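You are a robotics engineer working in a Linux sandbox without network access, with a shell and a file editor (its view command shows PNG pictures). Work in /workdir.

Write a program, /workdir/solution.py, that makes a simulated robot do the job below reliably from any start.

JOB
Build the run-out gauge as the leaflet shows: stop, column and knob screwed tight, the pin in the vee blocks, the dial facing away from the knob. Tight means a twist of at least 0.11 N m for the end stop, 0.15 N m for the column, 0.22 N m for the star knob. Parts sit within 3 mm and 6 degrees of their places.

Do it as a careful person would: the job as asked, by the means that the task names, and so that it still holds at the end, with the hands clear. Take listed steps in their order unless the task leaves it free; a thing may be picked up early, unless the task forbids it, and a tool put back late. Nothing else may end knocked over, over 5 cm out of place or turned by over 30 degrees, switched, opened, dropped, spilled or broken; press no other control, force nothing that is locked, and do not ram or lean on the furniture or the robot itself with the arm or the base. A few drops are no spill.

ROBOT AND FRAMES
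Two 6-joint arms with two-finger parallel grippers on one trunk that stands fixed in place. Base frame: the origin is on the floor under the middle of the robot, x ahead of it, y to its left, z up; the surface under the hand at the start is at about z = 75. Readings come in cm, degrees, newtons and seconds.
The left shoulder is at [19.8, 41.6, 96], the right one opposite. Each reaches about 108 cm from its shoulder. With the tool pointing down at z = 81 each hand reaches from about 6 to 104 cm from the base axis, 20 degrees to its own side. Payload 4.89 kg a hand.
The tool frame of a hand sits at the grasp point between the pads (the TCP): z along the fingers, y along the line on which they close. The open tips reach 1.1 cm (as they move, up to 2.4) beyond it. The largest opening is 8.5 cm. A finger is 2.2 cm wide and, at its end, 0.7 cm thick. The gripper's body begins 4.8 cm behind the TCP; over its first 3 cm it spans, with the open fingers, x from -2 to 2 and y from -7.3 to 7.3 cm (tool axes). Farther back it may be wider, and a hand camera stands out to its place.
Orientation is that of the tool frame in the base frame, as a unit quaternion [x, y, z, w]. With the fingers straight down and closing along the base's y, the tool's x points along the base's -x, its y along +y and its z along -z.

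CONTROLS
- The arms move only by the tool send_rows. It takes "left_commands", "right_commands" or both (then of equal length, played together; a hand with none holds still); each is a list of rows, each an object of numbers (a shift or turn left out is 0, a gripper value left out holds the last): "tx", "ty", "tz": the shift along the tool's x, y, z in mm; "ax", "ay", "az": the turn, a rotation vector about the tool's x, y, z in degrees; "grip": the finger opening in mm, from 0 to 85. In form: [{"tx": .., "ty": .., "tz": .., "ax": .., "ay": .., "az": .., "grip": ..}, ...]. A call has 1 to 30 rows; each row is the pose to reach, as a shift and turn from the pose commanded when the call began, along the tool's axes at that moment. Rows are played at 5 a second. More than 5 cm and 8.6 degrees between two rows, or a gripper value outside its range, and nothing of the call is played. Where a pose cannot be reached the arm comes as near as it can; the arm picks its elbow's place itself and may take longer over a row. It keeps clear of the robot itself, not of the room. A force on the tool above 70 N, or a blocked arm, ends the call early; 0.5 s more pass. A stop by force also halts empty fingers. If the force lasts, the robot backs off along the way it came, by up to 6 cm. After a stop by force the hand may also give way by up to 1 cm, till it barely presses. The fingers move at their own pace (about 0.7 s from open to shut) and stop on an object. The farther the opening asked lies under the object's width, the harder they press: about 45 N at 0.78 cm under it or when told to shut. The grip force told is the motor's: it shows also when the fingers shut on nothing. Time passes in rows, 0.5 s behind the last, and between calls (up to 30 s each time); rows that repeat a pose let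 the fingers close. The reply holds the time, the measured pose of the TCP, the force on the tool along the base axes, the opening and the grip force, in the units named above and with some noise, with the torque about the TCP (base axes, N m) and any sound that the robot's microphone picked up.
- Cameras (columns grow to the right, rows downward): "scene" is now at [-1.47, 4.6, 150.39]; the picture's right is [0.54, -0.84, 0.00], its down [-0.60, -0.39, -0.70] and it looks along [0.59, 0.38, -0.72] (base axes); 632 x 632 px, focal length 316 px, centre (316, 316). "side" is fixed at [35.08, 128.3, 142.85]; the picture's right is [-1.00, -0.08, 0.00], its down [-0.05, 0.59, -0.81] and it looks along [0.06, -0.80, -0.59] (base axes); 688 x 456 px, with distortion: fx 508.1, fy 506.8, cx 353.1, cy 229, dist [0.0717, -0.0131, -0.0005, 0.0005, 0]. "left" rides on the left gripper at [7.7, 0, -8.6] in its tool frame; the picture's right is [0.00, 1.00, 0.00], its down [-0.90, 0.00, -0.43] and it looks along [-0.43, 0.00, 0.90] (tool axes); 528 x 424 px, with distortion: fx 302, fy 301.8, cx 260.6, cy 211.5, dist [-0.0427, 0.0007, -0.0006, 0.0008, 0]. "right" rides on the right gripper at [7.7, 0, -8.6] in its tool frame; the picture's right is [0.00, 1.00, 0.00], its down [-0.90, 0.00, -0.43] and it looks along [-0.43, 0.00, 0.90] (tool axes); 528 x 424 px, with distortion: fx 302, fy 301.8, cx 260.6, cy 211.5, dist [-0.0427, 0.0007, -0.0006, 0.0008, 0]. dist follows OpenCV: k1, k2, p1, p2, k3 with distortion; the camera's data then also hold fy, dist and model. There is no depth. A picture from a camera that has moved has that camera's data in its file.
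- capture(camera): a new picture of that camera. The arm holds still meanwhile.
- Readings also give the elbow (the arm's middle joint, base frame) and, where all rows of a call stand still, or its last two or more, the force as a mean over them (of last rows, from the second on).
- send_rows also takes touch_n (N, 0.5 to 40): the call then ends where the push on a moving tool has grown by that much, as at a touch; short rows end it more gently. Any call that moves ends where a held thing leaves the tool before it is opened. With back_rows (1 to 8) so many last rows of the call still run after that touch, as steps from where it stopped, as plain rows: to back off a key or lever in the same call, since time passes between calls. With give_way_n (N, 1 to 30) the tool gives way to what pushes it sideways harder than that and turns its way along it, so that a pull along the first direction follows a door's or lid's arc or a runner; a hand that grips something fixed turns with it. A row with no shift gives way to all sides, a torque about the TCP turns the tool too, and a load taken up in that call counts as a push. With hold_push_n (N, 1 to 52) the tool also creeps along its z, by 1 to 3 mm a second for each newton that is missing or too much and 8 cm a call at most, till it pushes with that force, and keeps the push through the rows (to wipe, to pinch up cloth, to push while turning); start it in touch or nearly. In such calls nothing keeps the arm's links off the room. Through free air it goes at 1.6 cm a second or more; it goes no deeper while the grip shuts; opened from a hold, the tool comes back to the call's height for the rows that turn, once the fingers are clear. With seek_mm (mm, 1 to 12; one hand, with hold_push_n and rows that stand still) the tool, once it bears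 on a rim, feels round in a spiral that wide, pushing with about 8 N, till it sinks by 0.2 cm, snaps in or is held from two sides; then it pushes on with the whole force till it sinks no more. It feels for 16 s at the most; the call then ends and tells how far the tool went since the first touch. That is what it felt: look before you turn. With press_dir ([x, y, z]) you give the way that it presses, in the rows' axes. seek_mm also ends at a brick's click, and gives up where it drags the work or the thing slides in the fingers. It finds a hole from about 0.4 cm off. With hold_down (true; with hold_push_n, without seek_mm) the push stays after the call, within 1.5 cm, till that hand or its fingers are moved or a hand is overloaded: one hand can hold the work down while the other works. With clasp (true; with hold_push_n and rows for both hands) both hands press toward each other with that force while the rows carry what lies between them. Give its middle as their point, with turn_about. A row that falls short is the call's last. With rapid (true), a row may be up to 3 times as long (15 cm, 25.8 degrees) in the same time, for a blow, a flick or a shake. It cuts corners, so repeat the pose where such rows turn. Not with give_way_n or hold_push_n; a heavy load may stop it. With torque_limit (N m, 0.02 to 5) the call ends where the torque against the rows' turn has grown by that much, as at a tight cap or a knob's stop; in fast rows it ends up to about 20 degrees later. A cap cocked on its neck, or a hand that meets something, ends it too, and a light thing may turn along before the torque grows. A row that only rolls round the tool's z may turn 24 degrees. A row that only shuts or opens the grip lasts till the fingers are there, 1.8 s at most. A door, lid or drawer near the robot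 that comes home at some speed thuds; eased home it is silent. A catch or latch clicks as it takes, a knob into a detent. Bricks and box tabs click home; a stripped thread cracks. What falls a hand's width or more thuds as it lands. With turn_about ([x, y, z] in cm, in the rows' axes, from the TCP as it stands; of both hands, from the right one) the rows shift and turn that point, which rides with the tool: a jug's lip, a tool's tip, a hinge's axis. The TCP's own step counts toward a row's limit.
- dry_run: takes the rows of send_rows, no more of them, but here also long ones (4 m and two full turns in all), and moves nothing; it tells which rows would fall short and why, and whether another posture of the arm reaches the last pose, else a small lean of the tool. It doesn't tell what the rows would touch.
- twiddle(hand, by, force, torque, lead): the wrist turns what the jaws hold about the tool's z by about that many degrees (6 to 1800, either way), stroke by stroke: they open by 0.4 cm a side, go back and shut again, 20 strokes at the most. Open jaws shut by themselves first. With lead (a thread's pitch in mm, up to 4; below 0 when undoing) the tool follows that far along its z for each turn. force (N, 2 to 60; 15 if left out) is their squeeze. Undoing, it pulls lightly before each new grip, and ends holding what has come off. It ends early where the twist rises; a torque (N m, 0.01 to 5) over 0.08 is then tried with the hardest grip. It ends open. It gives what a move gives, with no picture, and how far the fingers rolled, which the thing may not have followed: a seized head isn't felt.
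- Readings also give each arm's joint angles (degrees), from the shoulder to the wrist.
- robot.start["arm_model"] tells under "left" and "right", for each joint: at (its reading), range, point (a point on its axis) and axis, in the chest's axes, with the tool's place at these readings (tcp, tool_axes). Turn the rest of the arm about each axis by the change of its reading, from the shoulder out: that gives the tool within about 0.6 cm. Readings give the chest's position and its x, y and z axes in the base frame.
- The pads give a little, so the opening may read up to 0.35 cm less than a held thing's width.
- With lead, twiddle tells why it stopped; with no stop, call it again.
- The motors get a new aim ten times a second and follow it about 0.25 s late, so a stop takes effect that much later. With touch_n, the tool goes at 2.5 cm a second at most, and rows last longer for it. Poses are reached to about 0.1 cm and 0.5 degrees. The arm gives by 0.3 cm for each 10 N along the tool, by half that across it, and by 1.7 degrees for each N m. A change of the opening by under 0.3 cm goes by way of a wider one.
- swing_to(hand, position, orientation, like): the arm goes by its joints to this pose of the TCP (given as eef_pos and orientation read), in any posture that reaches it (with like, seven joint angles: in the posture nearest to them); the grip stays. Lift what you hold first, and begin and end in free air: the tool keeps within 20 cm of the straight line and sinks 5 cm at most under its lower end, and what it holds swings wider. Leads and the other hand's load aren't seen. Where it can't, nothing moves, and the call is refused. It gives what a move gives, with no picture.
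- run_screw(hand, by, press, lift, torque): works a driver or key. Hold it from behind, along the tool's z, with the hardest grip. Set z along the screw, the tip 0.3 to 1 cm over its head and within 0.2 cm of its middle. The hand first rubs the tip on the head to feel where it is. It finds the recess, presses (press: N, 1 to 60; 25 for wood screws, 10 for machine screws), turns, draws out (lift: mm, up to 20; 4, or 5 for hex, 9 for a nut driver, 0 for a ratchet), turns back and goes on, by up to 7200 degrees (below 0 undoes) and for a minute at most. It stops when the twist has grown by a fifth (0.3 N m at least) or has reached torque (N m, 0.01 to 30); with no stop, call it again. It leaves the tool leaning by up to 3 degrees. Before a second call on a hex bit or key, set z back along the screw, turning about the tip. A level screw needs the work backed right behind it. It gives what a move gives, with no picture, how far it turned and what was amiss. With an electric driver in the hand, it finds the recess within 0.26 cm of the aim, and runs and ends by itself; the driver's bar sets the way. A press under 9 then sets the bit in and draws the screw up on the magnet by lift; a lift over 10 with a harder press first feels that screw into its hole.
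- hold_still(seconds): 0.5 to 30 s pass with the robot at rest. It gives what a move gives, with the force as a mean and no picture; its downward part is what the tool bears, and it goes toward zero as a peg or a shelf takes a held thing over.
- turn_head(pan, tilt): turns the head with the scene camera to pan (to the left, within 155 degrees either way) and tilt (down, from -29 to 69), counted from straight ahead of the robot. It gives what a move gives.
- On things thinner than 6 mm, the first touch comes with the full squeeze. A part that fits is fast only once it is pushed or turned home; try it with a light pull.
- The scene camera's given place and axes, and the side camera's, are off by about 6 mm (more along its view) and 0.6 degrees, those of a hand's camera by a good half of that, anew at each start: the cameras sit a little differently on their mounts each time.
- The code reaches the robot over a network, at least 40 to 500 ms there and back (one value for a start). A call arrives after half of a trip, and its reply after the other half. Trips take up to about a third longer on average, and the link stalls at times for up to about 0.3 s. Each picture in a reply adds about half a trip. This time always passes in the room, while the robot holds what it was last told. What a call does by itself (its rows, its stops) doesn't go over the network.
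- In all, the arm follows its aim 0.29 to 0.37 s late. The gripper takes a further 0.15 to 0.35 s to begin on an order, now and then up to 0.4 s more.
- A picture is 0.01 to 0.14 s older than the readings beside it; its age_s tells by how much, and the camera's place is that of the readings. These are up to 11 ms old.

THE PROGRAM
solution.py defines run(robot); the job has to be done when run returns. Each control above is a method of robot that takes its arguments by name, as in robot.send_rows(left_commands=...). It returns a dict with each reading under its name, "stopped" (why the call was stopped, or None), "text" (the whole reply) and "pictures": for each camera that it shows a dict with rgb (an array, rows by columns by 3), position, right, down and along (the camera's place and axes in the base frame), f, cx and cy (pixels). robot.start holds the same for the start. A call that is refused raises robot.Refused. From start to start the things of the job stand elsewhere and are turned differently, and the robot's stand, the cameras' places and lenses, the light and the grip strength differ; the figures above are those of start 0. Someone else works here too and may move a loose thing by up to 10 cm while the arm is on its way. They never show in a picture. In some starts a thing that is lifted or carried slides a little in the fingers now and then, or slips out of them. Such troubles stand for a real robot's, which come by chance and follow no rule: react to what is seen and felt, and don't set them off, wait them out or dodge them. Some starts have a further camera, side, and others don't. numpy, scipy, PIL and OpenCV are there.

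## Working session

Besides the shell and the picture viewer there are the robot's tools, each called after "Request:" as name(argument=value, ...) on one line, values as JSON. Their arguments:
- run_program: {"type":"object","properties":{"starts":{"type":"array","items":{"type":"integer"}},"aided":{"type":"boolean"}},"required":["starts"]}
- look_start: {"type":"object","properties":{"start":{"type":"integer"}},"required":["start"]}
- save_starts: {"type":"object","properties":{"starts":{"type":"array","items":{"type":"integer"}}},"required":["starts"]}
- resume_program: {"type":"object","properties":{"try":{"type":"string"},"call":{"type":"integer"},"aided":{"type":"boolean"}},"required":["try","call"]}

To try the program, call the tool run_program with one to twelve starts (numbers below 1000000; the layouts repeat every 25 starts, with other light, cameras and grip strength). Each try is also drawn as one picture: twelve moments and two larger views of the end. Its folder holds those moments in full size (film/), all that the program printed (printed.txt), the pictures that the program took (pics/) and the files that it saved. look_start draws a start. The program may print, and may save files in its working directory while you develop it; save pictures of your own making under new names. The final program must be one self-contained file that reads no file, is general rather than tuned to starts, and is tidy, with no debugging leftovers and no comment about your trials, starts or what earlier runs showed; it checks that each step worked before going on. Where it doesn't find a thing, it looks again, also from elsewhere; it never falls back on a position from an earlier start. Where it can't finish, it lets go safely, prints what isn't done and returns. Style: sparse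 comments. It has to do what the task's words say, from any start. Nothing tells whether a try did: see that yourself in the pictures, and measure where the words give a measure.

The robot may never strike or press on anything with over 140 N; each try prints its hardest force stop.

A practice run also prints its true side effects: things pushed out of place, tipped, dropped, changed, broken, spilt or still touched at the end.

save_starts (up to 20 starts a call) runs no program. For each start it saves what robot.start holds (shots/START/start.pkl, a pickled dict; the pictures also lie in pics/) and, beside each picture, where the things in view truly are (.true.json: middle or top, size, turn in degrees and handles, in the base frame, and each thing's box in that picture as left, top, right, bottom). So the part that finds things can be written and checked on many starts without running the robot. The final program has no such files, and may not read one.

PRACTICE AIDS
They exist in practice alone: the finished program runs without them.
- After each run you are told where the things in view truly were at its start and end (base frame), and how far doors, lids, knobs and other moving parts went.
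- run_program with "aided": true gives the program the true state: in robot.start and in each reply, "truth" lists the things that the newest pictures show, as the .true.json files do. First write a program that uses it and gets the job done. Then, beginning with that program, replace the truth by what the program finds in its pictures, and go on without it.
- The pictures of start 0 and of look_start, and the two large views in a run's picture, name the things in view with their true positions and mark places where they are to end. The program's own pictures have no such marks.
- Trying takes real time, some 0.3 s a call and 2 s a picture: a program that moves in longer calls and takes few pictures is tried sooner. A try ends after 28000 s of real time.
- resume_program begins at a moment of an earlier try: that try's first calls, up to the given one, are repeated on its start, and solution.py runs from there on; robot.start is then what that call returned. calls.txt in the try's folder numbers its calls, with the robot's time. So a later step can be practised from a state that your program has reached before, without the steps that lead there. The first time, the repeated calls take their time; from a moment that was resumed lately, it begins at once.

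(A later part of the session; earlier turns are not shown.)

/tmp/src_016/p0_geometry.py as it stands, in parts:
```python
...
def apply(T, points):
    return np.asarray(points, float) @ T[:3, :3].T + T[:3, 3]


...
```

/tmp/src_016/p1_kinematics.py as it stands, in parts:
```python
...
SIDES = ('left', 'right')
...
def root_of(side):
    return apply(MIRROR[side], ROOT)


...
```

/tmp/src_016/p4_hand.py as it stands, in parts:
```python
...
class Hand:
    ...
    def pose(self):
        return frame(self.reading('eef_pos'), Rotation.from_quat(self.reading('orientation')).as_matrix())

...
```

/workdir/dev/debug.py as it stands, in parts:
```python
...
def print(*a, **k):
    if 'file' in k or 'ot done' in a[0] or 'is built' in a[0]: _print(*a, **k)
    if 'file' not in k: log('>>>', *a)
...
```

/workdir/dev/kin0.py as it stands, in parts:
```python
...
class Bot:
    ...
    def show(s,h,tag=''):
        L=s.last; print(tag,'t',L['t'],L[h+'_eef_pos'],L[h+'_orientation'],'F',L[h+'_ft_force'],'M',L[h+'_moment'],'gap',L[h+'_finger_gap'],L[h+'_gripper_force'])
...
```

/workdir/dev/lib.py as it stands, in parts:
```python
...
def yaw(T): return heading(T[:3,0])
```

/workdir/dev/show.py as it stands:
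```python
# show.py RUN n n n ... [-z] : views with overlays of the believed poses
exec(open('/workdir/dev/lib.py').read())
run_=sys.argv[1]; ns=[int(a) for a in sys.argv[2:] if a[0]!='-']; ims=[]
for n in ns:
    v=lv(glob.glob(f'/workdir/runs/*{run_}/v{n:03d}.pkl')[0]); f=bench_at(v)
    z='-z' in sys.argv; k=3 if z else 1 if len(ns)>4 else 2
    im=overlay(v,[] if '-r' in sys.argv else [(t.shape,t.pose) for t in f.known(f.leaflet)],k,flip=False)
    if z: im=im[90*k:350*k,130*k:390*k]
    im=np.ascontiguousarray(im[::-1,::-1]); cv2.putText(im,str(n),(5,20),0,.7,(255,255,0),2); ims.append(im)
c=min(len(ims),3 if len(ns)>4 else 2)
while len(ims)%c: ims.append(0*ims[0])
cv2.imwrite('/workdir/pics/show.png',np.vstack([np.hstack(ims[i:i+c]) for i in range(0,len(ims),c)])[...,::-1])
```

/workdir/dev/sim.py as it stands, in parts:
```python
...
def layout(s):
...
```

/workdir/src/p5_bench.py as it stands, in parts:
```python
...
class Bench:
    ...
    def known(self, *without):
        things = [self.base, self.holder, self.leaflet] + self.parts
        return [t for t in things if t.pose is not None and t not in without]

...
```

```bash
cd /workdir && python3 dev/show.py 017_start2 117 118 119 120 && sed -n 316,460p runs/017_start2/log.txt | cut -c1-220
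```

```text
 379   1160 >>> The star knob is in place.
 379   1160 ==== PART stem bush (59.08 6.24 75.00 y-0.8 t0.0) seat (79.36 7.14 82.96 y64.5 t0.0) cpu 166
 379   1160   plan left grip 0 tilt 0 (59.08 6.24 78.67 y164.2 t180.0) seat (79.36 7.14 82.96 y4.5 t0.0)
 382   1165   view 71 left (59.12 6.30 85.55 y164.4 t179.8)
 382   1165   nearby stem bush r 1.2 score 0.71 0.71 (59.08 6.24 75.00 y-0.8 t0.0) -> (59.05 6.23 75.00 y-2.8 t0.0) TRUE c[59.0, 6.2, 76.0] z[75.0, 77.0] y32 t0 d[0.05 0.03 0.  ]
 382   1165   plan left grip 0 tilt 0 (59.05 6.23 78.67 y162.2 t180.0) seat (79.36 7.14 82.96 y4.5 t0.0)
 384   1172     send_rows {'touch_n': 8} |  | pos [59.13, 6.25, 79.28] F [0.6, 0.2, 0.2] M [0.02, 0.0, 0.04] gap 3.58
 389   1180 >>> With the stem bush: the grasp failed.
 392   1183   view 72 left (57.99 6.15 87.71 y-173.9 t177.7)
 395   1188   view 73 left (58.85 7.46 87.68 y106.1 t177.2)
 395   1188   sweep stem bush [72, 73] ['0.35 (51.70 6.41 76.10 y179.2 t90.0)', '0.31 (53.10 5.22 76.10 y-77.9 t90.0)', '0.24 (52.89 7.38 76.10 y85.0 t90.0)']
 395   1188   inspect stem bush [59.05  6.23 75.  ] True (51.70 6.41 76.10 y179.2 t90.0)
 395   1188   plan left grip 0 tilt 30 (53.70 6.39 78.34 y-0.8 t150.0) STOPOVER (51.40 7.17 75.00 y-120.0 t0.0)
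 398   1197   view 74 left (57.25 6.31 84.41 y-0.8 t149.9)
 398   1197   nearby stem bush r 1.2 score 0.45 0.45 (51.70 6.41 76.10 y179.2 t90.0) -> (54.77 6.48 76.10 y2.2 t90.0) TRUE c[52.7, 6.4, 76.0] z[74.2, 77.7] y62 t70 d[1.07 0.04 0.1 ]
 398   1197   plan right grip 0 tilt 45 (52.21 6.38 78.19 y2.2 t135.0) seat (79.36 7.14 82.96 y-70.5 t0.0)
 401   1218     send_rows {} | row 17 (right): the force on the tool passed its limit at 70 N (the readings are from after the stop) | pos [55.6, -79.0, 109.18] F [-3.4, 1.8, 2.1] M [-0.21, -0.37, -0.12] gap 8.52
 401   1218 >>> With the stem bush: stopped in row 17 (right hand): the force on the tool passed its limit at 70 N (the readings are from after the stop); the commanded pose is now the measured one.
 404   1225   view 75 right (53.63 5.49 88.40 y-94.8 t176.5)
 407   1230   view 76 right (53.60 6.42 87.76 y-175.3 t177.7)
 407   1230   sweep stem bush [75, 76] ['0.32 (51.36 6.28 76.10 y-178.6 t90.0)', '0.31 (52.80 5.96 77.00 y-1.2 t180.0)', '0.27 (53.38 7.17 76.10 y66.1 t90.0)']
 407   1230   inspect stem bush [54.77  6.48 76.1 ] True (51.36 6.28 76.10 y-178.6 t90.0)
 407   1230   plan right grip 0 tilt 30 (53.36 6.33 78.34 y1.4 t150.0) STOPOVER (51.40 7.17 75.00 y120.0 t0.0)
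 410   1236   view 77 right (68.33 4.33 103.38 y-143.2 t179.6)
 413   1240   view 78 right (76.28 5.83 91.38 y-143.6 t179.4)
 416   1245   view 79 right (71.49 11.04 86.95 y152.1 t179.2)
 419   1250   view 80 right (78.92 7.96 91.69 y66.4 t169.2)
 422   1256   view 81 right (67.69 11.00 89.68 y166.4 t160.5)
 425   1260   view 82 right (74.53 6.67 91.36 y-143.3 t179.5)
 428   1264   view 83 right (74.59 1.85 89.65 y-93.3 t160.8)
 431   1268   view 84 right (74.11 8.12 91.48 y-53.2 t179.7)
 434   1272   view 85 right (79.50 7.36 87.00 y-18.4 t179.5)
 437   1276   view 86 right (78.53 4.63 97.73 y-53.4 t179.6)
 437   1276   base (75.07 9.31 74.96 y64.5 t0.0) -> (75.00 9.27 74.98 y65.1 t0.0)
 437   1276 CAL right 10 [-0.12  0.06 -0.67] [ 0.08  0.32 -0.09] (75.00 9.27 74.98 y65.1 t0.0)
 440   1282   view 87 right (56.90 6.43 84.30 y1.1 t150.2)
 440   1282   nearby stem bush r 1.2 score 0.42 0.42 (51.36 6.28 76.10 y-178.6 t90.0) -> (51.79 6.46 76.10 y174.2 t90.0) TRUE c[52.7, 6.4, 76.0] z[74.2, 77.7] y62 t70 d[ 0.09 -0.04  0.1 ]
 440   1282   plan right grip 0 tilt 45 (54.34 6.20 78.19 y174.2 t135.0) seat (79.31 7.15 82.98 y-69.9 t0.0)
 444   1294   view 88 right (59.29 5.66 83.15 y174.1 t135.0)
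 444   1294   nearby stem bush r 1.2 score 0.38 0.38 (51.79 6.46 76.10 y174.2 t90.0) -> (53.29 7.33 76.10 y96.8 t90.0) TRUE c[52.7, 6.4, 76.0] z[74.2, 77.7] y62 t70 d[ 0.71 -0.07  0.1 ]
 444   1294   nearby stem bush r 2.686606874731851 score 0.38 0.38 (51.79 6.46 76.10 y174.2 t90.0) -> (53.29 7.33 76.10 y96.8 t90.0) TRUE c[52.7, 6.4, 76.0] z[74.2, 77.7] y62 t70 d[ 0.71 -0.07  0.1 ]
 444   1294   plan right grip 0 tilt 45 (53.60 4.78 78.19 y96.8 t135.0) seat (79.31 7.15 82.98 y-69.9 t0.0)
 447   1302   view 89 right (54.24 -0.09 83.27 y96.6 t135.1)
 447   1302   nearby stem bush r 1.2 score 0.38 0.38 (53.29 7.33 76.10 y96.8 t90.0) -> (52.01 6.01 76.10 y-179.6 t90.0) TRUE c[52.7, 6.4, 76.0] z[74.2, 77.7] y62 t70 d[ 0.31 -0.38  0.1 ]
 447   1302   nearby stem bush r 2.686606874731851 score 0.38 0.38 (53.29 7.33 76.10 y96.8 t90.0) -> (52.01 6.01 76.10 y-179.6 t90.0) TRUE c[52.7, 6.4, 76.0] z[74.2, 77.7] y62 t70 d[ 0.31 -0.38  0.1 ]
 447   1302   plan right grip 0 tilt 30 (54.01 6.02 78.34 y0.4 t150.0) STOPOVER (51.40 7.17 75.00 y120.0 t0.0)
 451   1315   view 90 right (57.53 6.04 84.44 y0.4 t150.6)
 451   1315   nearby stem bush r 1.2 score 0.46 0.46 (52.01 6.01 76.10 y-179.6 t90.0) -> (54.82 6.50 76.10 y8.3 t90.0) TRUE c[52.7, 6.4, 76.0] z[74.2, 77.7] y62 t70 d[ 1.13 -0.05  0.1 ]
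 451   1315   plan right grip 0 tilt 45 (52.28 6.13 78.19 y8.3 t135.0) seat (79.31 7.15 82.98 y-69.9 t0.0)
 454   1324   view 91 right (47.29 5.37 83.21 y8.3 t135.5)
 454   1324   nearby stem bush r 1.2 score 0.42 0.42 (54.82 6.50 76.10 y8.3 t90.0) -> (51.52 6.31 76.10 y-179.2 t90.0) TRUE c[52.7, 6.4, 76.0] z[74.2, 77.7] y62 t70 d[-0.18 -0.08  0.1 ]
 454   1324   plan right grip 0 tilt 30 (53.52 6.34 78.34 y0.8 t150.0) STOPOVER (51.40 7.17 75.00 y120.0 t0.0)
 457   1332   view 92 right (56.98 6.40 84.31 y1.1 t150.2)
 457   1332   nearby stem bush r 1.2 score 0.43 0.43 (51.52 6.31 76.10 y-179.2 t90.0) -> (54.80 5.87 76.10 y-17.0 t90.0) TRUE c[52.7, 6.4, 76.0] z[74.2, 77.7] y62 t70 d[ 1.15 -0.24  0.1 ]
 457   1332 >>> With the stem bush: no grasp could be settled on.
 460   1338   view 93 right (54.62 4.61 87.72 y-95.7 t177.4)
 463   1343   view 94 right (53.57 5.60 87.70 y-175.6 t177.8)
 463   1343   sweep stem bush [93, 94] ['0.32 (51.34 6.31 76.10 y-178.2 t90.0)', '0.32 (51.34 6.34 76.10 y-179.8 t90.0)', '0.29 (53.29 7.12 76.10 y65.7 t90.0)']
 463   1343   inspect stem bush [54.8   5.87 76.1 ] True (51.34 6.31 76.10 y-178.2 t90.0)
 463   1343   plan right grip 0 tilt 30 (53.34 6.37 78.34 y1.8 t150.0) STOPOVER (51.40 7.17 75.00 y120.0 t0.0)
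 467   1354   view 95 right (56.81 6.54 84.46 y2.1 t150.1)
 467   1354   nearby stem bush r 1.2 score 0.44 0.44 (51.34 6.31 76.10 y-178.2 t90.0) -> (51.81 6.57 76.10 y169.8 t90.0) TRUE c[52.7, 6.4, 76.0] z[74.2, 77.7] y62 t70 d[ 0.1  -0.01  0.1 ]
 467   1354   plan right grip 0 tilt 45 (54.34 6.12 78.19 y169.8 t135.0) seat (79.31 7.15 82.98 y-69.9 t0.0)
 471   1366   view 96 right (59.20 5.25 83.08 y169.8 t135.3)
 471   1366   nearby stem bush r 1.2 score 0.40 0.40 (51.81 6.57 76.10 y169.8 t90.0) -> (53.56 5.33 76.10 y-80.7 t90.0) TRUE c[52.7, 6.4, 76.0] z[74.2, 77.7] y62 t70 d[ 0.7  -0.08  0.1 ]
 471   1366   nearby stem bush r 2.686606874731851 score 0.40 0.40 (51.81 6.57 76.10 y169.8 t90.0) -> (53.56 5.33 76.10 y-80.7 t90.0) TRUE c[52.7, 6.4, 76.0] z[74.2, 77.7] y62 t70 d[ 0.7  -0.08  0.1 ]
 471   1366   plan right grip 0 tilt 60 (53.06 8.37 77.87 y-80.7 t120.0) seat (79.31 7.15 82.98 y-69.9 t0.0)
 474   1375   view 97 right (52.07 14.38 81.79 y-80.6 t119.9)
 474   1375   nearby stem bush r 1.2 score 0.34 0.34 (53.56 5.33 76.10 y-80.7 t90.0) -> (51.67 6.54 76.10 y166.8 t90.0) TRUE c[52.7, 6.4, 76.0] z[74.2, 77.7] y62 t70 d[-0.06 -0.09  0.1 ]
 474   1375   nearby stem bush r 2.686606874731851 score 0.34 0.34 (53.56 5.33 76.10 y-80.7 t90.0) -> (51.67 6.54 76.10 y166.8 t90.0) TRUE c[52.7, 6.4, 76.0] z[74.2, 77.7] y62 t70 d[-0.06 -0.09  0.1 ]
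 474   1375   plan right grip 0 tilt 45 (54.17 5.96 78.19 y166.8 t135.0) seat (79.31 7.15 82.98 y-69.9 t0.0)
 477   1383   view 98 right (59.09 4.77 83.08 y167.3 t134.7)
 477   1383   nearby stem bush r 1.2 score 0.37 0.37 (51.67 6.54 76.10 y166.8 t90.0) -> (53.46 5.31 76.10 y-88.9 t90.0) TRUE c[52.7, 6.4, 76.0] z[74.2, 77.7] y62 t70 d[ 0.74 -0.09  0.1 ]
 477   1383   nearby stem bush r 2.686606874731851 score 0.37 0.37 (51.67 6.54 76.10 y166.8 t90.0) -> (53.46 5.31 76.10 y-88.9 t90.0) TRUE c[52.7, 6.4, 76.0] z[74.2, 77.7] y62 t70 d[ 0.74 -0.09  0.1 ]
 477   1383   plan right grip 0 tilt 45 (53.41 7.88 78.19 y-88.9 t135.0) seat (79.31 7.15 82.98 y-69.9 t0.0)
 480   1392   view 99 right (53.32 12.91 83.08 y-89.2 t134.8)
 480   1392   nearby stem bush r 1.2 score 0.43 0.43 (53.46 5.31 76.10 y-88.9 t90.0) -> (53.30 5.35 76.10 y-71.1 t90.0) TRUE c[52.7, 6.4, 76.0] z[74.2, 77.7] y62 t70 d[ 0.27 -0.11  0.1 ]
 480   1392   plan right grip 0 tilt 60 (52.30 8.26 77.87 y-71.1 t120.0) seat (79.31 7.15 82.98 y-69.9 t0.0)
 483   1396   view 100 right (50.33 13.98 81.71 y-71.2 t120.3)
 483   1396   nearby stem bush r 1.2 score 0.36 0.36 (53.30 5.35 76.10 y-71.1 t90.0) -> (51.62 6.36 76.10 y179.3 t90.0) TRUE c[52.7, 6.4, 76.0] z[74.2, 77.7] y62 t70 d[-0.08 -0.05  0.1 ]
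 483   1396   nearby stem bush r 2.686606874731851 score 0.40 0.40 (53.30 5.35 76.10 y-71.1 t90.0) -> (51.59 6.78 76.10 y-177.2 t90.0) TRUE c[52.7, 6.4, 76.0] z[74.2, 77.7] y62 t70 d[-0.11  0.43  0.1 ]
 483   1396 >>> With the stem bush: no grasp could be settled on.
 486   1402   view 101 right (51.71 5.16 87.72 y-93.5 t177.7)
 489   1406   view 102 right (50.56 6.28 87.69 y-173.3 t177.4)
 489   1406   sweep stem bush [101, 102] ['0.29 (51.69 5.99 76.10 y-170.0 t90.0)', '0.29 (52.83 5.88 77.00 y-0.1 t180.0)', '0.26 (53.47 7.07 76.10 y62.3 t90.0)']
 489   1406   inspect stem bush [51.62  6.36 76.1 ] True (51.69 5.99 76.10 y-170.0 t90.0)
 489   1406   plan right grip 0 tilt 0 (53.32 6.28 78.12 y-170.0 t180.0) STOPOVER (51.40 6.17 76.10 y-90.0 t90.0)
 492   1412   view 103 right (53.40 6.31 85.09 y-169.9 t179.7)
 492   1412   nearby stem bush r 1.2 score 0.44 0.44 (51.69 5.99 76.10 y-170.0 t90.0) -> (51.35 6.29 76.10 y-178.9 t90.0) TRUE c[52.7, 6.4, 76.0] z[74.2, 77.7] y62 t70 d[-0.35 -0.09  0.1 ]
 492   1412   plan right grip 0 tilt 30 (53.34 6.32 78.34 y1.1 t150.0) STOPOVER (51.40 7.17 75.00 y120.0 t0.0)
 496   1423   view 104 right (56.80 6.36 84.44 y1.2 t150.1)
 496   1423   nearby stem bush r 1.2 score 0.42 0.42 (51.35 6.29 76.10 y-178.9 t90.0) -> (51.92 5.78 76.10 y-159.9 t90.0) TRUE c[52.7, 6.4, 76.0] z[74.2, 77.7] y62 t70 d[ 0.16 -0.28  0.1 ]
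 496   1423   plan right grip 0 tilt 0 (53.47 6.34 78.12 y-159.9 t180.0) STOPOVER (51.40 6.17 76.10 y-90.0 t90.0)
 499   1433   view 105 right (53.38 6.30 85.10 y-159.9 t179.8)
 499   1433   nearby stem bush r 1.2 score 0.37 0.37 (51.92 5.78 76.10 y-159.9 t90.0) -> (53.01 5.18 76.10 y-74.9 t90.0) TRUE c[52.7, 6.4, 76.0] z[74.2, 77.7] y62 t70 d[ 0.05 -0.26  0.1 ]
 499   1433   nearby stem bush r 2.686606874731851 score 0.37 0.37 (51.92 5.78 76.10 y-159.9 t90.0) -> (51.35 6.23 76.10 y-177.5 t90.0) TRUE c[52.7, 6.4, 76.0] z[74.2, 77.7] y62 t70 d[-0.35 -0.12  0.1 ]
 499   1433   plan right grip 0 tilt 60 (52.21 8.14 77.87 y-74.9 t120.0) seat (79.31 7.15 82.98 y-69.9 t0.0)
 502   1441   view 106 right (50.77 14.05 81.75 y-74.6 t120.0)
 502   1441   nearby stem bush r 1.2 score 0.37 0.37 (53.01 5.18 76.10 y-74.9 t90.0) -> (53.28 5.41 76.10 y-68.1 t90.0) TRUE c[52.7, 6.4, 76.0] z[74.2, 77.7] y62 t70 d[ 0.21 -0.07  0.1 ]
 502   1441   nearby stem bush r 2.686606874731851 score 0.38 0.38 (53.01 5.18 76.10 y-74.9 t90.0) -> (53.25 5.39 76.10 y-68.8 t90.0) TRUE c[52.7, 6.4, 76.0] z[74.2, 77.7] y62 t70 d[ 0.19 -0.08  0.1 ]
 502   1441   plan right grip 0 tilt 60 (52.13 8.26 77.87 y-68.1 t120.0) seat (79.31 7.15 82.98 y-69.9 t0.0)
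 504   1448     send_rows {'touch_n': 8} |  | pos [51.88, 8.76, 78.06] F [0.2, -0.7, 0.7] M [0.0, -0.02, 0.0] gap 3.56
 508   1454 >>> With the stem bush: the grasp failed.
 511   1459   view 107 right (53.29 4.38 87.69 y-94.6 t177.8)
 514   1464   view 108 right (52.00 5.26 87.68 y-174.9 t177.5)
 514   1464   sweep stem bush [107, 108] ['0.31 (53.32 5.33 77.00 y-0.2 t180.0)', '0.30 (53.07 3.77 76.10 y-106.2 t90.0)', '0.30 (54.53 5.22 76.10 y2.8 t90.0)']
 514   1464   inspect stem bush [53.28  5.41 76.1 ] True (53.32 5.33 77.00 y-0.2 t180.0)
 514   1464   plan right grip 0 tilt 45 (54.21 5.09 77.54 y164.8 t135.0) STOPOVER (51.96 11.73 76.10 y-180.0 t90.0)
 517   1498   view 109 right (58.99 3.82 82.58 y165.0 t135.0)
 517   1498   nearby stem bush r 1.2 score 0.21 0.21 (53.32 5.33 77.00 y-0.2 t180.0) -> (53.83 5.20 77.00 y-0.4 t180.0) TRUE c[53.4, 5.2, 75.9] z[74.1, 77.7] y144 t71 d[ 0.43 -0.    0.1 ]
 517   1498   nearby stem bush r 2.686606874731851 score 0.21 0.21 (53.32 5.33 77.00 y-0.2 t180.0) -> (53.83 5.20 77.00 y-0.4 t180.0) TRUE c[53.4, 5.2, 75.9] z[74.1, 77.7] y144 t71 d[ 0.43 -0.    0.1 ]
 517   1498   plan right grip 0 tilt 45 (54.72 4.95 77.54 y164.6 t135.0) STOPOVER (51.96 11.73 76.10 y-180.0 t90.0)
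 519   1532     send_rows {'touch_n': 8} |  | pos [55.08, 4.86, 77.85] F [1.0, 0.0, 0.3] M [-0.04, 0.0, -0.02] gap 3.64
 525   1540   took stem bush gap 2.01 F [ 0.3 -0.1  0.1] grip 25.2
 529   1550   view 110 right (51.96 11.16 79.14 y-90.4 t135.3)
 529   1550   load [0. 0. 0.] turn 0.0 gap 2.01 score 0.00 TRUE c[52.0, 12.7, 77.7] z[76.2, 79.3] y89 t91 d[-0.02  0.01  0.44]
 531   1554     send_rows {'touch_n': 3.5} | row 4 (right): TOUCH | pos [52.01, 11.19, 77.48] F [0.2, -0.3, 0.2] M [0.02, 0.0, 0.0] gap 2.01
 531   1554   lowered (52.02 11.74 76.48 y-179.3 t89.9) short 0.38
 535   1559   view 111 right (51.92 6.33 82.48 y-90.3 t135.2)
 535   1559   nearby stem bush r 0.5 score 0.56 0.56 (52.02 11.74 76.10 y-180.0 t90.0) -> (52.98 12.02 76.10 y-86.3 t90.0) TRUE c[52.0, 12.7, 76.1] z[74.5, 77.6] y90 t90 d[-0.02 -0.74 -0.  ]
 535   1559   plan right grip 0 tilt 45 (50.42 11.86 78.19 y3.7 t135.0) seat (79.31 7.15 82.98 y-84.9 t0.0)
 538   1567   view 112 right (45.57 11.51 83.11 y3.9 t134.8)
 538   1567   nearby stem bush r 1.2 score 0.47 0.47 (52.98 12.02 76.10 y-86.3 t90.0) -> (53.12 12.65 76.10 y-89.8 t90.0) TRUE c[52.0, 12.7, 76.1] z[74.5, 77.6] y90 t90 d[ 0.12 -0.05 -0.  ]
 538   1567   plan right grip 0 tilt 45 (50.55 12.65 78.19 y0.2 t135.0) seat (79.31 7.15 82.98 y-84.9 t0.0)
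 540   1574     send_rows {'touch_n': 8} |  | pos [50.11, 12.67, 78.57] F [-0.3, -0.3, -0.4] M [0.02, 0.01, 0.02] gap 3.56
 546   1581   took stem bush gap 2.10 F [ 0.3 -0.2  0.9] grip 24.8
 550   1590   view 113 right (80.03 5.10 89.30 y-70.5 t135.0)
 550   1590   load [0. 0. 0.] turn 0.0 gap 2.10 score 0.38 TRUE c[79.3, 7.1, 87.8] z[86.7, 88.8] y63 t1 d[ 0.03 -0.06 -0.14]
 550   1590   base (75.00 9.27 74.98 y65.1 t0.0) -> (75.10 8.98 74.98 y65.2 t0.0)
 550   1590   base score 0.50 exposure 0.41 True
 550   1590   mate (74.51 9.13 82.98 y65.2 t0.0) -> (74.53 9.24 82.98 y67.2 t0.0) TRUE c[74.5, 9.5, 83.6] z[83.0, 84.2] y67 t0 d[ 0.03 -0.26 -0.02]
 556   1600     send_rows {'touch_n': 3.5} | row 9 (right): TOUCH | pos [80.19, 5.31, 86.49] F [0.6, 1.0, 0.7] M [0.03, -0.01, -0.01] gap 2.1
 556   1600   lowered (79.48 7.26 83.87 y-84.5 t0.3) short 0.89
 557   1603     send_rows {'hold_push_n': 8, 'press_dir': [0.71, -0.0, 0.7]} |  | pos [80.26, 5.31, 86.28] F [-1.2, -0.4, 7.8] M [0.08, 0.01, 0.03] gap 2.1
 558   1620     send_rows {'seek_mm': 4, 'hold_push_n': 8, 'press_dir': [0.71, -0.0, 0.7]} |  | pos [80.16, 4.5, 85.87] F [8.9, -1.9, 6.0] M [0.11, -0.15, -0.31] gap 2.1
 558   1620       TEXT the right tool went since the first touch: [-0.11, -0.81, -0.41] stops so far: 1, the hardest at 70 N
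 559   1621     send_rows {'touch_n': 3.5} | row 4 (right): TOUCH | pos [80.16, 4.51, 85.89] F [1.2, 0.6, 1.4] M [-0.03, -0.02, -0.03] gap 2.1
 559   1621   lowered (79.53 6.50 83.28 y-86.8 t0.6) short 0.29
 559   1621   felt 0.29
 559   1621   inserted (79.53 6.50 83.28 y-86.8 t0.6) seat (79.50 7.15 82.98 y65.2 t0.0)
 563   1627   view 114 right (81.67 -0.28 90.68 y-71.8 t134.4)
 563   1627   confirm stem bush [114] score 0.18 (79.53 6.50 82.98 y-84.8 t0.0) -> (79.49 6.58 82.98 y-84.7 t0.0) TRUE c[79.4, 6.9, 84.7] z[83.3, 86.0] y60 t17 d[ 0.09 -0.32 -0.72]
 563   1627 >>> The stem bush is in place.
 563   1627 ==== PART dial indicator (63.15 -2.15 75.00 y-89.1 t0.0) seat (78.81 6.83 87.38 y65.2 t90.0) cpu 315
 563   1627   plan right grip 0 tilt 30 (63.46 -2.14 77.59 y-179.1 t150.0) seat (79.87 7.22 87.38 y-24.8 t90.0)
```

View /workdir/pics/show.png

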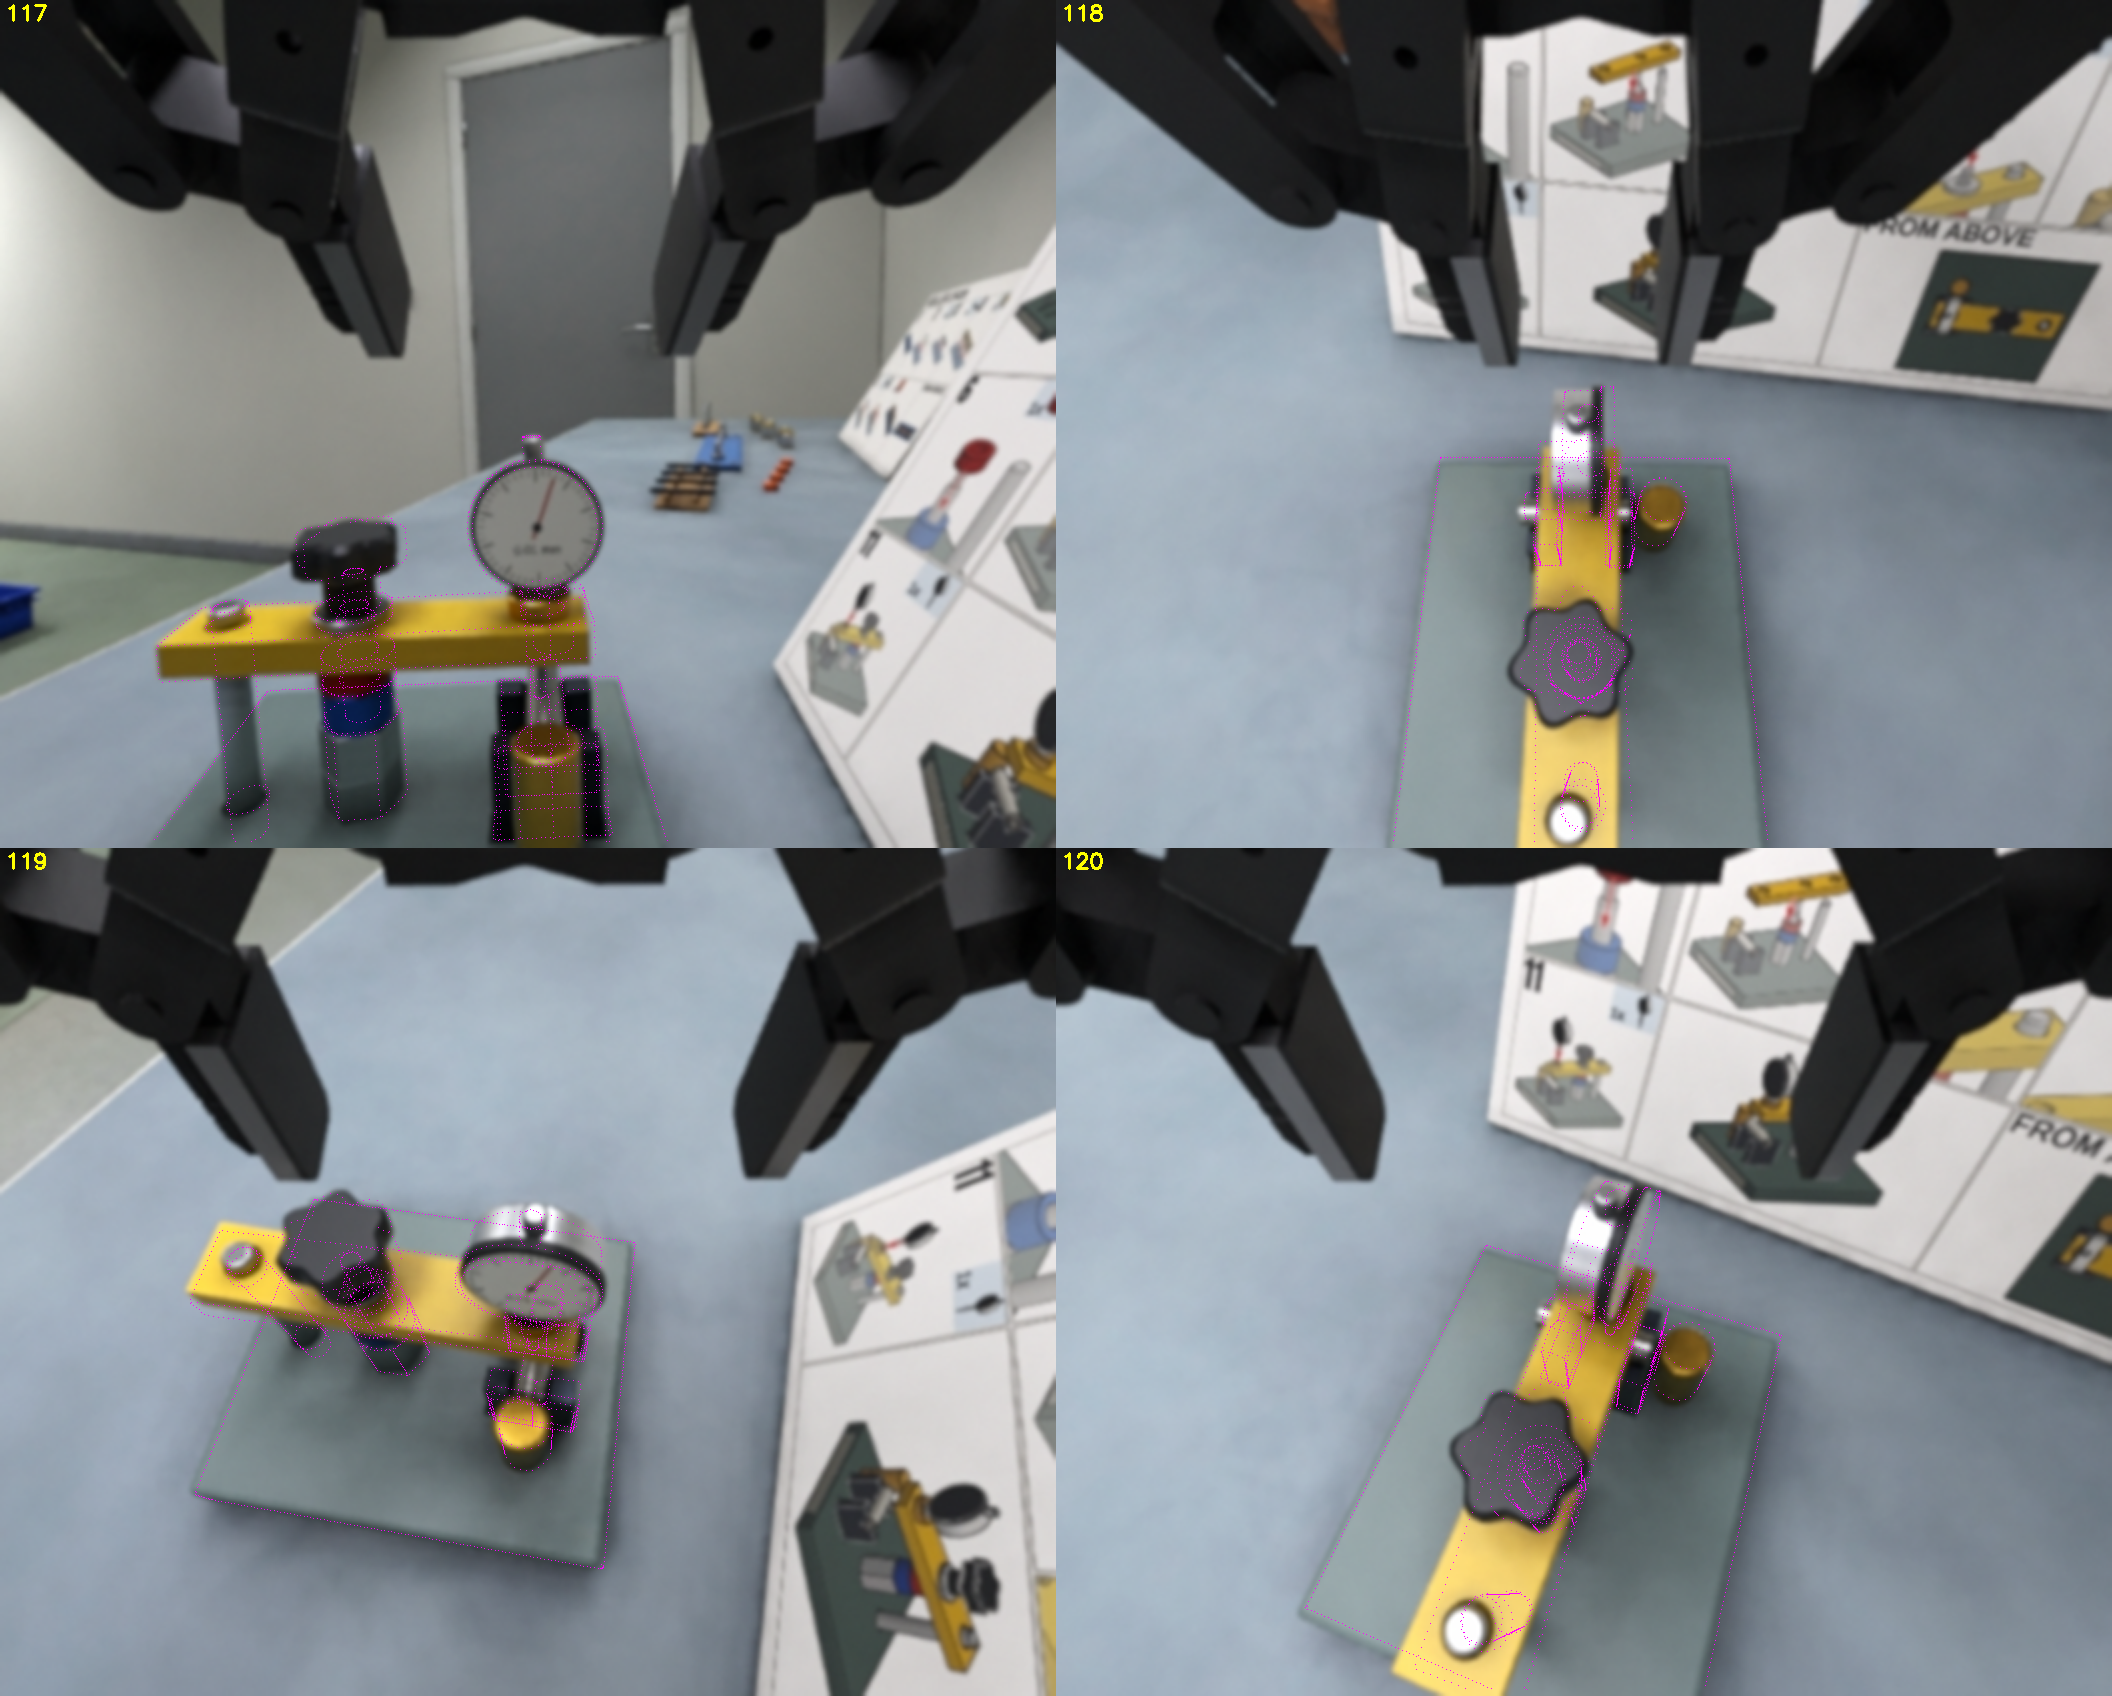

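```bash
cd /workdir && sed -n 396,404p runs/017_start2/calls.txt | cut -c1-400; ls runs/017_start2/film; ls runs/017_start2/pics | head -5; grep -n ">>>" runs/017_start24/log.txt | cut -c1-200 | head -30; grep -n "FOUND\|CAL" runs/017_start24/log.txt | cut -c1-160
```

```text
396 1196.1 s send_rows
397 1197.4 s hold_still
398 1197.6 s capture
399 1209.6 s send_rows
400 1214.3 s send_rows
401 1218.3 s send_rows
402 1224.0 s send_rows
403 1225.3 s hold_still
404 1225.5 s capture
00_0s.png
01_46s.png
02_106s.png
03_181s.png
04_286s.png
05_534s.png
06_853s.png
07_1240s.png
08_1535s.png
09_1802s.png
10_2235s.png
11_2565s.png
000_left.json
000_left.png
000_right.json
000_right.png
000_scene.json
81:  98    362 >>> The end stop is in place.
122: 171    633 >>> The column is in place.
139: 190    671 >>> The guide rod is in place.
168: 236    788 >>> The vee block is in place.
187: 258    838 >>> The vee block is in place.
216: 292    957 >>> With the setting pin: the fingers met something.
219: 292    957 >>> With the setting pin: the right arm cannot be parked.
222: 292    957 >>> With the setting pin: the right arm cannot be parked.
225: 292    957 >>> With the setting pin: the right arm cannot be parked.
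228: 292    957 >>> With the setting pin: the right arm cannot be parked.
231: 292    957 >>> With the setting pin: the right arm cannot be parked.
234: 292    957 >>> With the setting pin: the right arm cannot be parked.
237: 292    957 >>> With the setting pin: the right arm cannot be parked.
240: 292    957 >>> With the setting pin: the right arm cannot be parked.
241: 292    957 >>> Stopped: the setting pin could not be found.
242: 292    957 >>> Stopped: the right arm cannot be parked.
243: 292    957 >>> Not done: setting pin, thick spacer, thin spacer, gauge arm, washer, star knob, stem bush, dial indicator
37:  73    172 CAL right 16 [ 0.24 -0.1   0.67] [ 0.36  0.1  -0.4 ] (75.34 -22.12 75.05 y51.3 t0.0)
45:  79    186 FOUND base (75.34 -22.12 75.05 y51.3 t0.0)
46:  79    186 FOUND parts holder (52.97 -26.36 75.00 y-125.0 t0.0)
47:  79    186 FOUND leaflet (98.81 -32.71 75.00 y-130.6 t0.0)
48:  79    186 FOUND end stop (56.47 -4.69 75.00 y-3.0 t0.0)
49:  79    186 FOUND column (96.92 20.17 75.00 y-2.7 t0.0)
50:  79    186 FOUND guide rod (56.12 -21.85 75.40 y-125.0 t0.0)
51:  79    186 FOUND vee block (98.92 10.03 75.00 y135.9 t0.0)
52:  79    186 FOUND vee block (82.49 18.15 75.00 y110.0 t0.0)
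53:  79    186 FOUND setting pin (89.10 -51.35 75.90 y-40.3 t90.0)
54:  79    186 FOUND thick spacer (70.61 -34.25 75.00 y-1.7 t0.0)
55:  79    186 FOUND thin spacer (49.86 -41.25 75.00 y0.1 t0.0)
56:  79    186 FOUND gauge arm (89.37 -4.83 75.00 y-83.9 t0.0)
57:  79    186 FOUND washer (53.37 -25.78 80.20 y-125.0 t0.0)
58:  79    186 FOUND star knob (63.44 4.39 75.00 y39.3 t0.0)
59:  79    186 FOUND stem bush (58.01 -40.28 75.00 y1.0 t0.0)
60:  79    186 FOUND dial indicator (50.84 -15.45 75.00 y149.0 t0.0)
95: 130    428 CAL left 10 [-0.15 -0.29  0.08] [-0.08  0.19  0.45] (75.30 -22.07 75.00 y51.2 t0.0)
```

View /workdir/runs/017_start2/film.png

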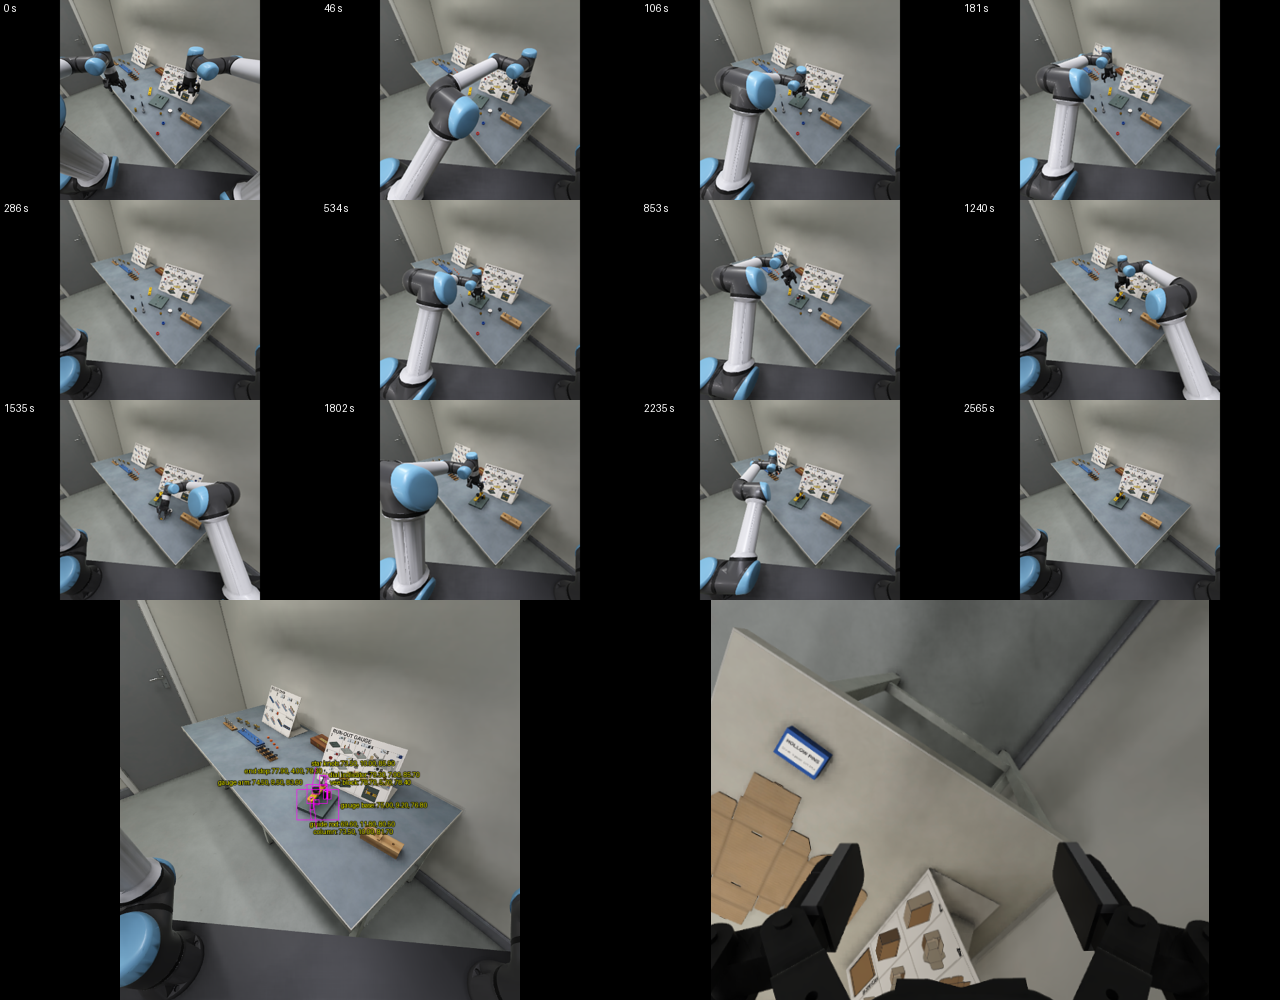

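```bash
cd /workdir && cat > /tmp/a.py <<'EOF'
exec(open('/workdir/dev/sim.py').read())
for s in range(25):
    f=layout(s)
    if f is None: print(s,'no leaflet'); continue
    L=f.leaflet.pose; I=inv(L)
    P=np.array([apply(I,p.pose[:3,3])[:2] for p in f.known(f.leaflet)])
    far=[(p.name,apply(I,p.pose[:3,3])[:2].round()) for p in f.known(f.leaflet) if (apply(I,p.pose[:3,3])[0]<-33 and apply(I,p.pose[:3,3])[1]>-20) or apply(I,p.pose[:3,3])[1]>-8]
    print(s,'yaw %.0f'%yaw(L),'root-wall',[round(17-apply(I,root_of(h))[1]) for h in SIDES],'x',P[:,0].min().round(),P[:,0].max().round(),'y',P[:,1].min().round(),P[:,1].max().round(),far)
    if s==2: print('  stop at',apply(I,[55.6,-79,109]))
EOF
python3 /tmp/a.py; sed -n 187,218p runs/017_start24/log.txt | cut -c1-220
```

```text
0 yaw -92 root-wall [82, 79] x -34.0 35.0 y -45.0 -1.0 [('gauge arm', array([-34., -18.])), ('stem bush', array([33., -1.]))]
1 yaw -91 root-wall [83, 82] x -43.0 28.0 y -42.0 -10.0 []
2 yaw -122 root-wall [119, 74] x -34.0 29.0 y -55.0 -18.0 []
  stop at [77.55  4.59 34.  ]
3 yaw -132 root-wall [129, 73] x -26.0 35.0 y -46.0 -17.0 []
4 no leaflet
5 yaw -107 root-wall [106, 81] x -21.0 48.0 y -53.0 -16.0 []
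6 yaw -131 root-wall [123, 68] x -29.0 40.0 y -49.0 -16.0 []
7 yaw -86 root-wall [85, 91] x -26.0 36.0 y -52.0 -6.0 [('stem bush', array([24., -6.]))]
8 yaw -88 root-wall [87, 90] x -44.0 36.0 y -36.0 -3.0 [('gauge arm', array([-44., -18.])), ('dial indicator', array([19., -3.]))]
9 yaw -141 root-wall [118, 52] x -38.0 30.0 y -54.0 -18.0 []
10 no leaflet
11 yaw -141 root-wall [130, 64] x -27.0 33.0 y -46.0 -12.0 []
12 no leaflet
13 yaw -132 root-wall [129, 73] x -47.0 29.0 y -48.0 -17.0 []
14 no leaflet
15 yaw -92 root-wall [87, 84] x -50.0 20.0 y -49.0 -15.0 []
16 no leaflet
17 yaw -128 root-wall [123, 71] x -40.0 26.0 y -46.0 -16.0 [('gauge arm', array([-34., -16.]))]
18 yaw -132 root-wall [135, 78] x -39.0 29.0 y -48.0 -10.0 []
19 yaw -139 root-wall [124, 61] x -41.0 29.0 y -51.0 -7.0 [('thin spacer', array([26., -7.]))]
20 yaw -120 root-wall [129, 87] x -42.0 31.0 y -51.0 -16.0 [('end stop', array([-42., -20.]))]
21 yaw -138 root-wall [127, 65] x -24.0 44.0 y -49.0 -18.0 []
22 no leaflet
23 yaw -86 root-wall [89, 95] x -43.0 21.0 y -53.0 -16.0 []
24 yaw -130 root-wall [136, 82] x -39.0 38.0 y -50.0 -20.0 []
 258    838 >>> The vee block is in place.
 258    838 ==== PART setting pin (89.10 -51.35 75.90 y-40.3 t90.0) seat (79.10 -25.00 80.55 y51.2 t90.0) cpu 147
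 258    838   stroke right tilt 30 (88.28 -51.82 77.80 y-150.0 t150.0) -> (81.10 -51.35 75.90 y-40.3 t90.0)
 261    852   view 55 right (85.42 -53.55 83.97 y-149.9 t149.8)
 261    852   nearby setting pin r 1.2 score 0.24 0.24 (89.10 -51.35 75.90 y-40.3 t90.0) -> (89.87 -52.33 75.90 y139.4 t90.0) TRUE c[80.3, 4.4, 75.6] z[75.0, 76.2] y-29 t90 d[  9.57 -56.73   0.3 ]
 261    852   nearby setting pin r 3.662214450449026 score 0.24 0.24 (89.10 -51.35 75.90 y-40.3 t90.0) -> (92.55 -52.32 75.90 y-130.5 t90.0) TRUE c[80.3, 4.4, 75.6] z[75.0, 76.2] y-29 t90 d[ 12.25 -56.72   0.3 ]
 261    852   stroke right tilt 30 (89.04 -52.81 77.80 y-150.0 t150.0) -> (81.87 -52.33 75.90 y139.4 t90.0)
 263    863     send_rows {'touch_n': 8} |  | pos [88.68, -52.99, 78.42] F [0.1, 0.0, 0.0] M [0.04, 0.03, 0.01] gap 6.19
 266    872     send_rows {'touch_n': 10} |  | pos [80.92, -52.85, 77.75] F [0.1, -0.3, 0.1] M [-0.01, -0.04, 0.0] gap 0.03
 271    879   view 56 right (79.17 -54.05 87.44 y-147.8 t167.8)
 274    884   view 57 right (78.45 -51.11 92.67 y162.3 t177.2)
 274    884   sweep setting pin [56, 57] ['0.21 (79.69 -43.58 75.60 y138.6 t90.0)']
 274    884   inspect setting pin [ 81.87 -52.33  75.9 ] False (81.87 -52.33 75.90 y139.4 t90.0)
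 277    889   view 58 right (77.76 -52.04 94.33 y172.3 t174.7)
 277    889   sweep setting pin [58] ['0.32 (92.82 -52.09 75.90 y49.4 t90.0)', '0.30 (92.83 -52.08 75.90 y-130.6 t90.0)']
 280    895   view 59 right (85.14 -57.02 90.77 y-146.9 t157.5)
 283    901   view 60 right (82.19 -48.82 98.41 y163.4 t167.1)
 283    901   sweep setting pin [59, 60] ['0.30 (94.36 -47.87 75.90 y-37.2 t90.0)', '0.25 (97.65 -45.46 75.90 y49.7 t90.0)', '0.24 (97.65 -45.45 75.90 y-130.3 t90.0)']
 283    901   inspect setting pin [ 92.82 -52.09  75.9 ] True (94.36 -47.87 75.90 y142.8 t90.0)
 283    901   stroke right tilt 45 (93.64 -48.59 77.70 y45.0 t135.0) -> (87.43 -51.87 75.90 y142.8 t90.0)
 286    928   view 61 right (90.11 -52.23 82.62 y44.8 t135.3)
 286    928   nearby setting pin r 1.2 score 0.23 0.23 (94.36 -47.87 75.90 y142.8 t90.0) -> (94.94 -46.62 75.90 y-27.5 t90.0) TRUE c[80.3, 4.4, 75.6] z[75.0, 76.2] y-29 t90 d[ 14.64 -51.02   0.3 ]
 286    928   nearby setting pin r 3.662214450449026 score 0.38 0.38 (94.36 -47.87 75.90 y142.8 t90.0) -> (94.51 -46.38 75.90 y-44.8 t90.0) TRUE c[80.3, 4.4, 75.6] z[75.0, 76.2] y-29 t90 d[ 14.21 -50.78   0.3 ]
 286    928   stroke right tilt 45 (94.00 -46.89 77.70 y45.0 t135.0) -> (87.58 -50.38 75.90 y-44.8 t90.0)
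 289    943   view 62 right (90.52 -50.44 82.85 y45.1 t134.7)
 289    943   nearby setting pin r 1.2 score 0.38 0.38 (94.51 -46.38 75.90 y-44.8 t90.0) -> (94.52 -46.38 75.90 y139.1 t90.0) TRUE c[80.3, 4.4, 75.6] z[75.0, 76.2] y-29 t90 d[ 14.22 -50.78   0.3 ]
 289    943   nearby setting pin r 3.662214450449026 score 0.38 0.38 (94.51 -46.38 75.90 y-44.8 t90.0) -> (94.52 -46.38 75.90 y139.1 t90.0) TRUE c[80.3, 4.4, 75.6] z[75.0, 76.2] y-29 t90 d[ 14.22 -50.78   0.3 ]
 289    943   stroke right tilt 45 (94.37 -46.65 77.69 y60.0 t135.0) -> (87.59 -50.38 75.90 y-40.9 t90.0)
 291    954     send_rows {'touch_n': 8} | row 13 (right): TOUCH | pos [94.09, -47.15, 78.21] F [-0.9, -0.6, 0.4] M [-0.01, 0.06, -0.04] gap 6.21
 292    957 >>> With the setting pin: the fingers met something.
 292    957   sweep setting pin [] []
 292    957   inspect setting pin [ 94.52 -46.38  75.9 ] False (94.52 -46.38 75.90 y-40.9 t90.0)
```

```bash
cd /workdir && python3 -c "
import cv2,numpy as np
ims=[cv2.imread(f'runs/017_start{s}/film/00_0s.png') for s in (2,9)]
print([i.shape for i in ims])
ims=[cv2.imread(sorted(__import__('glob').glob(f'runs/017_start{s}/pics/*_scene.png'))[-1]) for s in (2,9)]
cv2.imwrite('pics/show.png',np.hstack(ims))
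"; ls runs/017_start9/pics | grep scene
```

```text
[(400, 640, 3), (400, 640, 3)]
000_scene.json
000_scene.png
008_scene.json
008_scene.png
```

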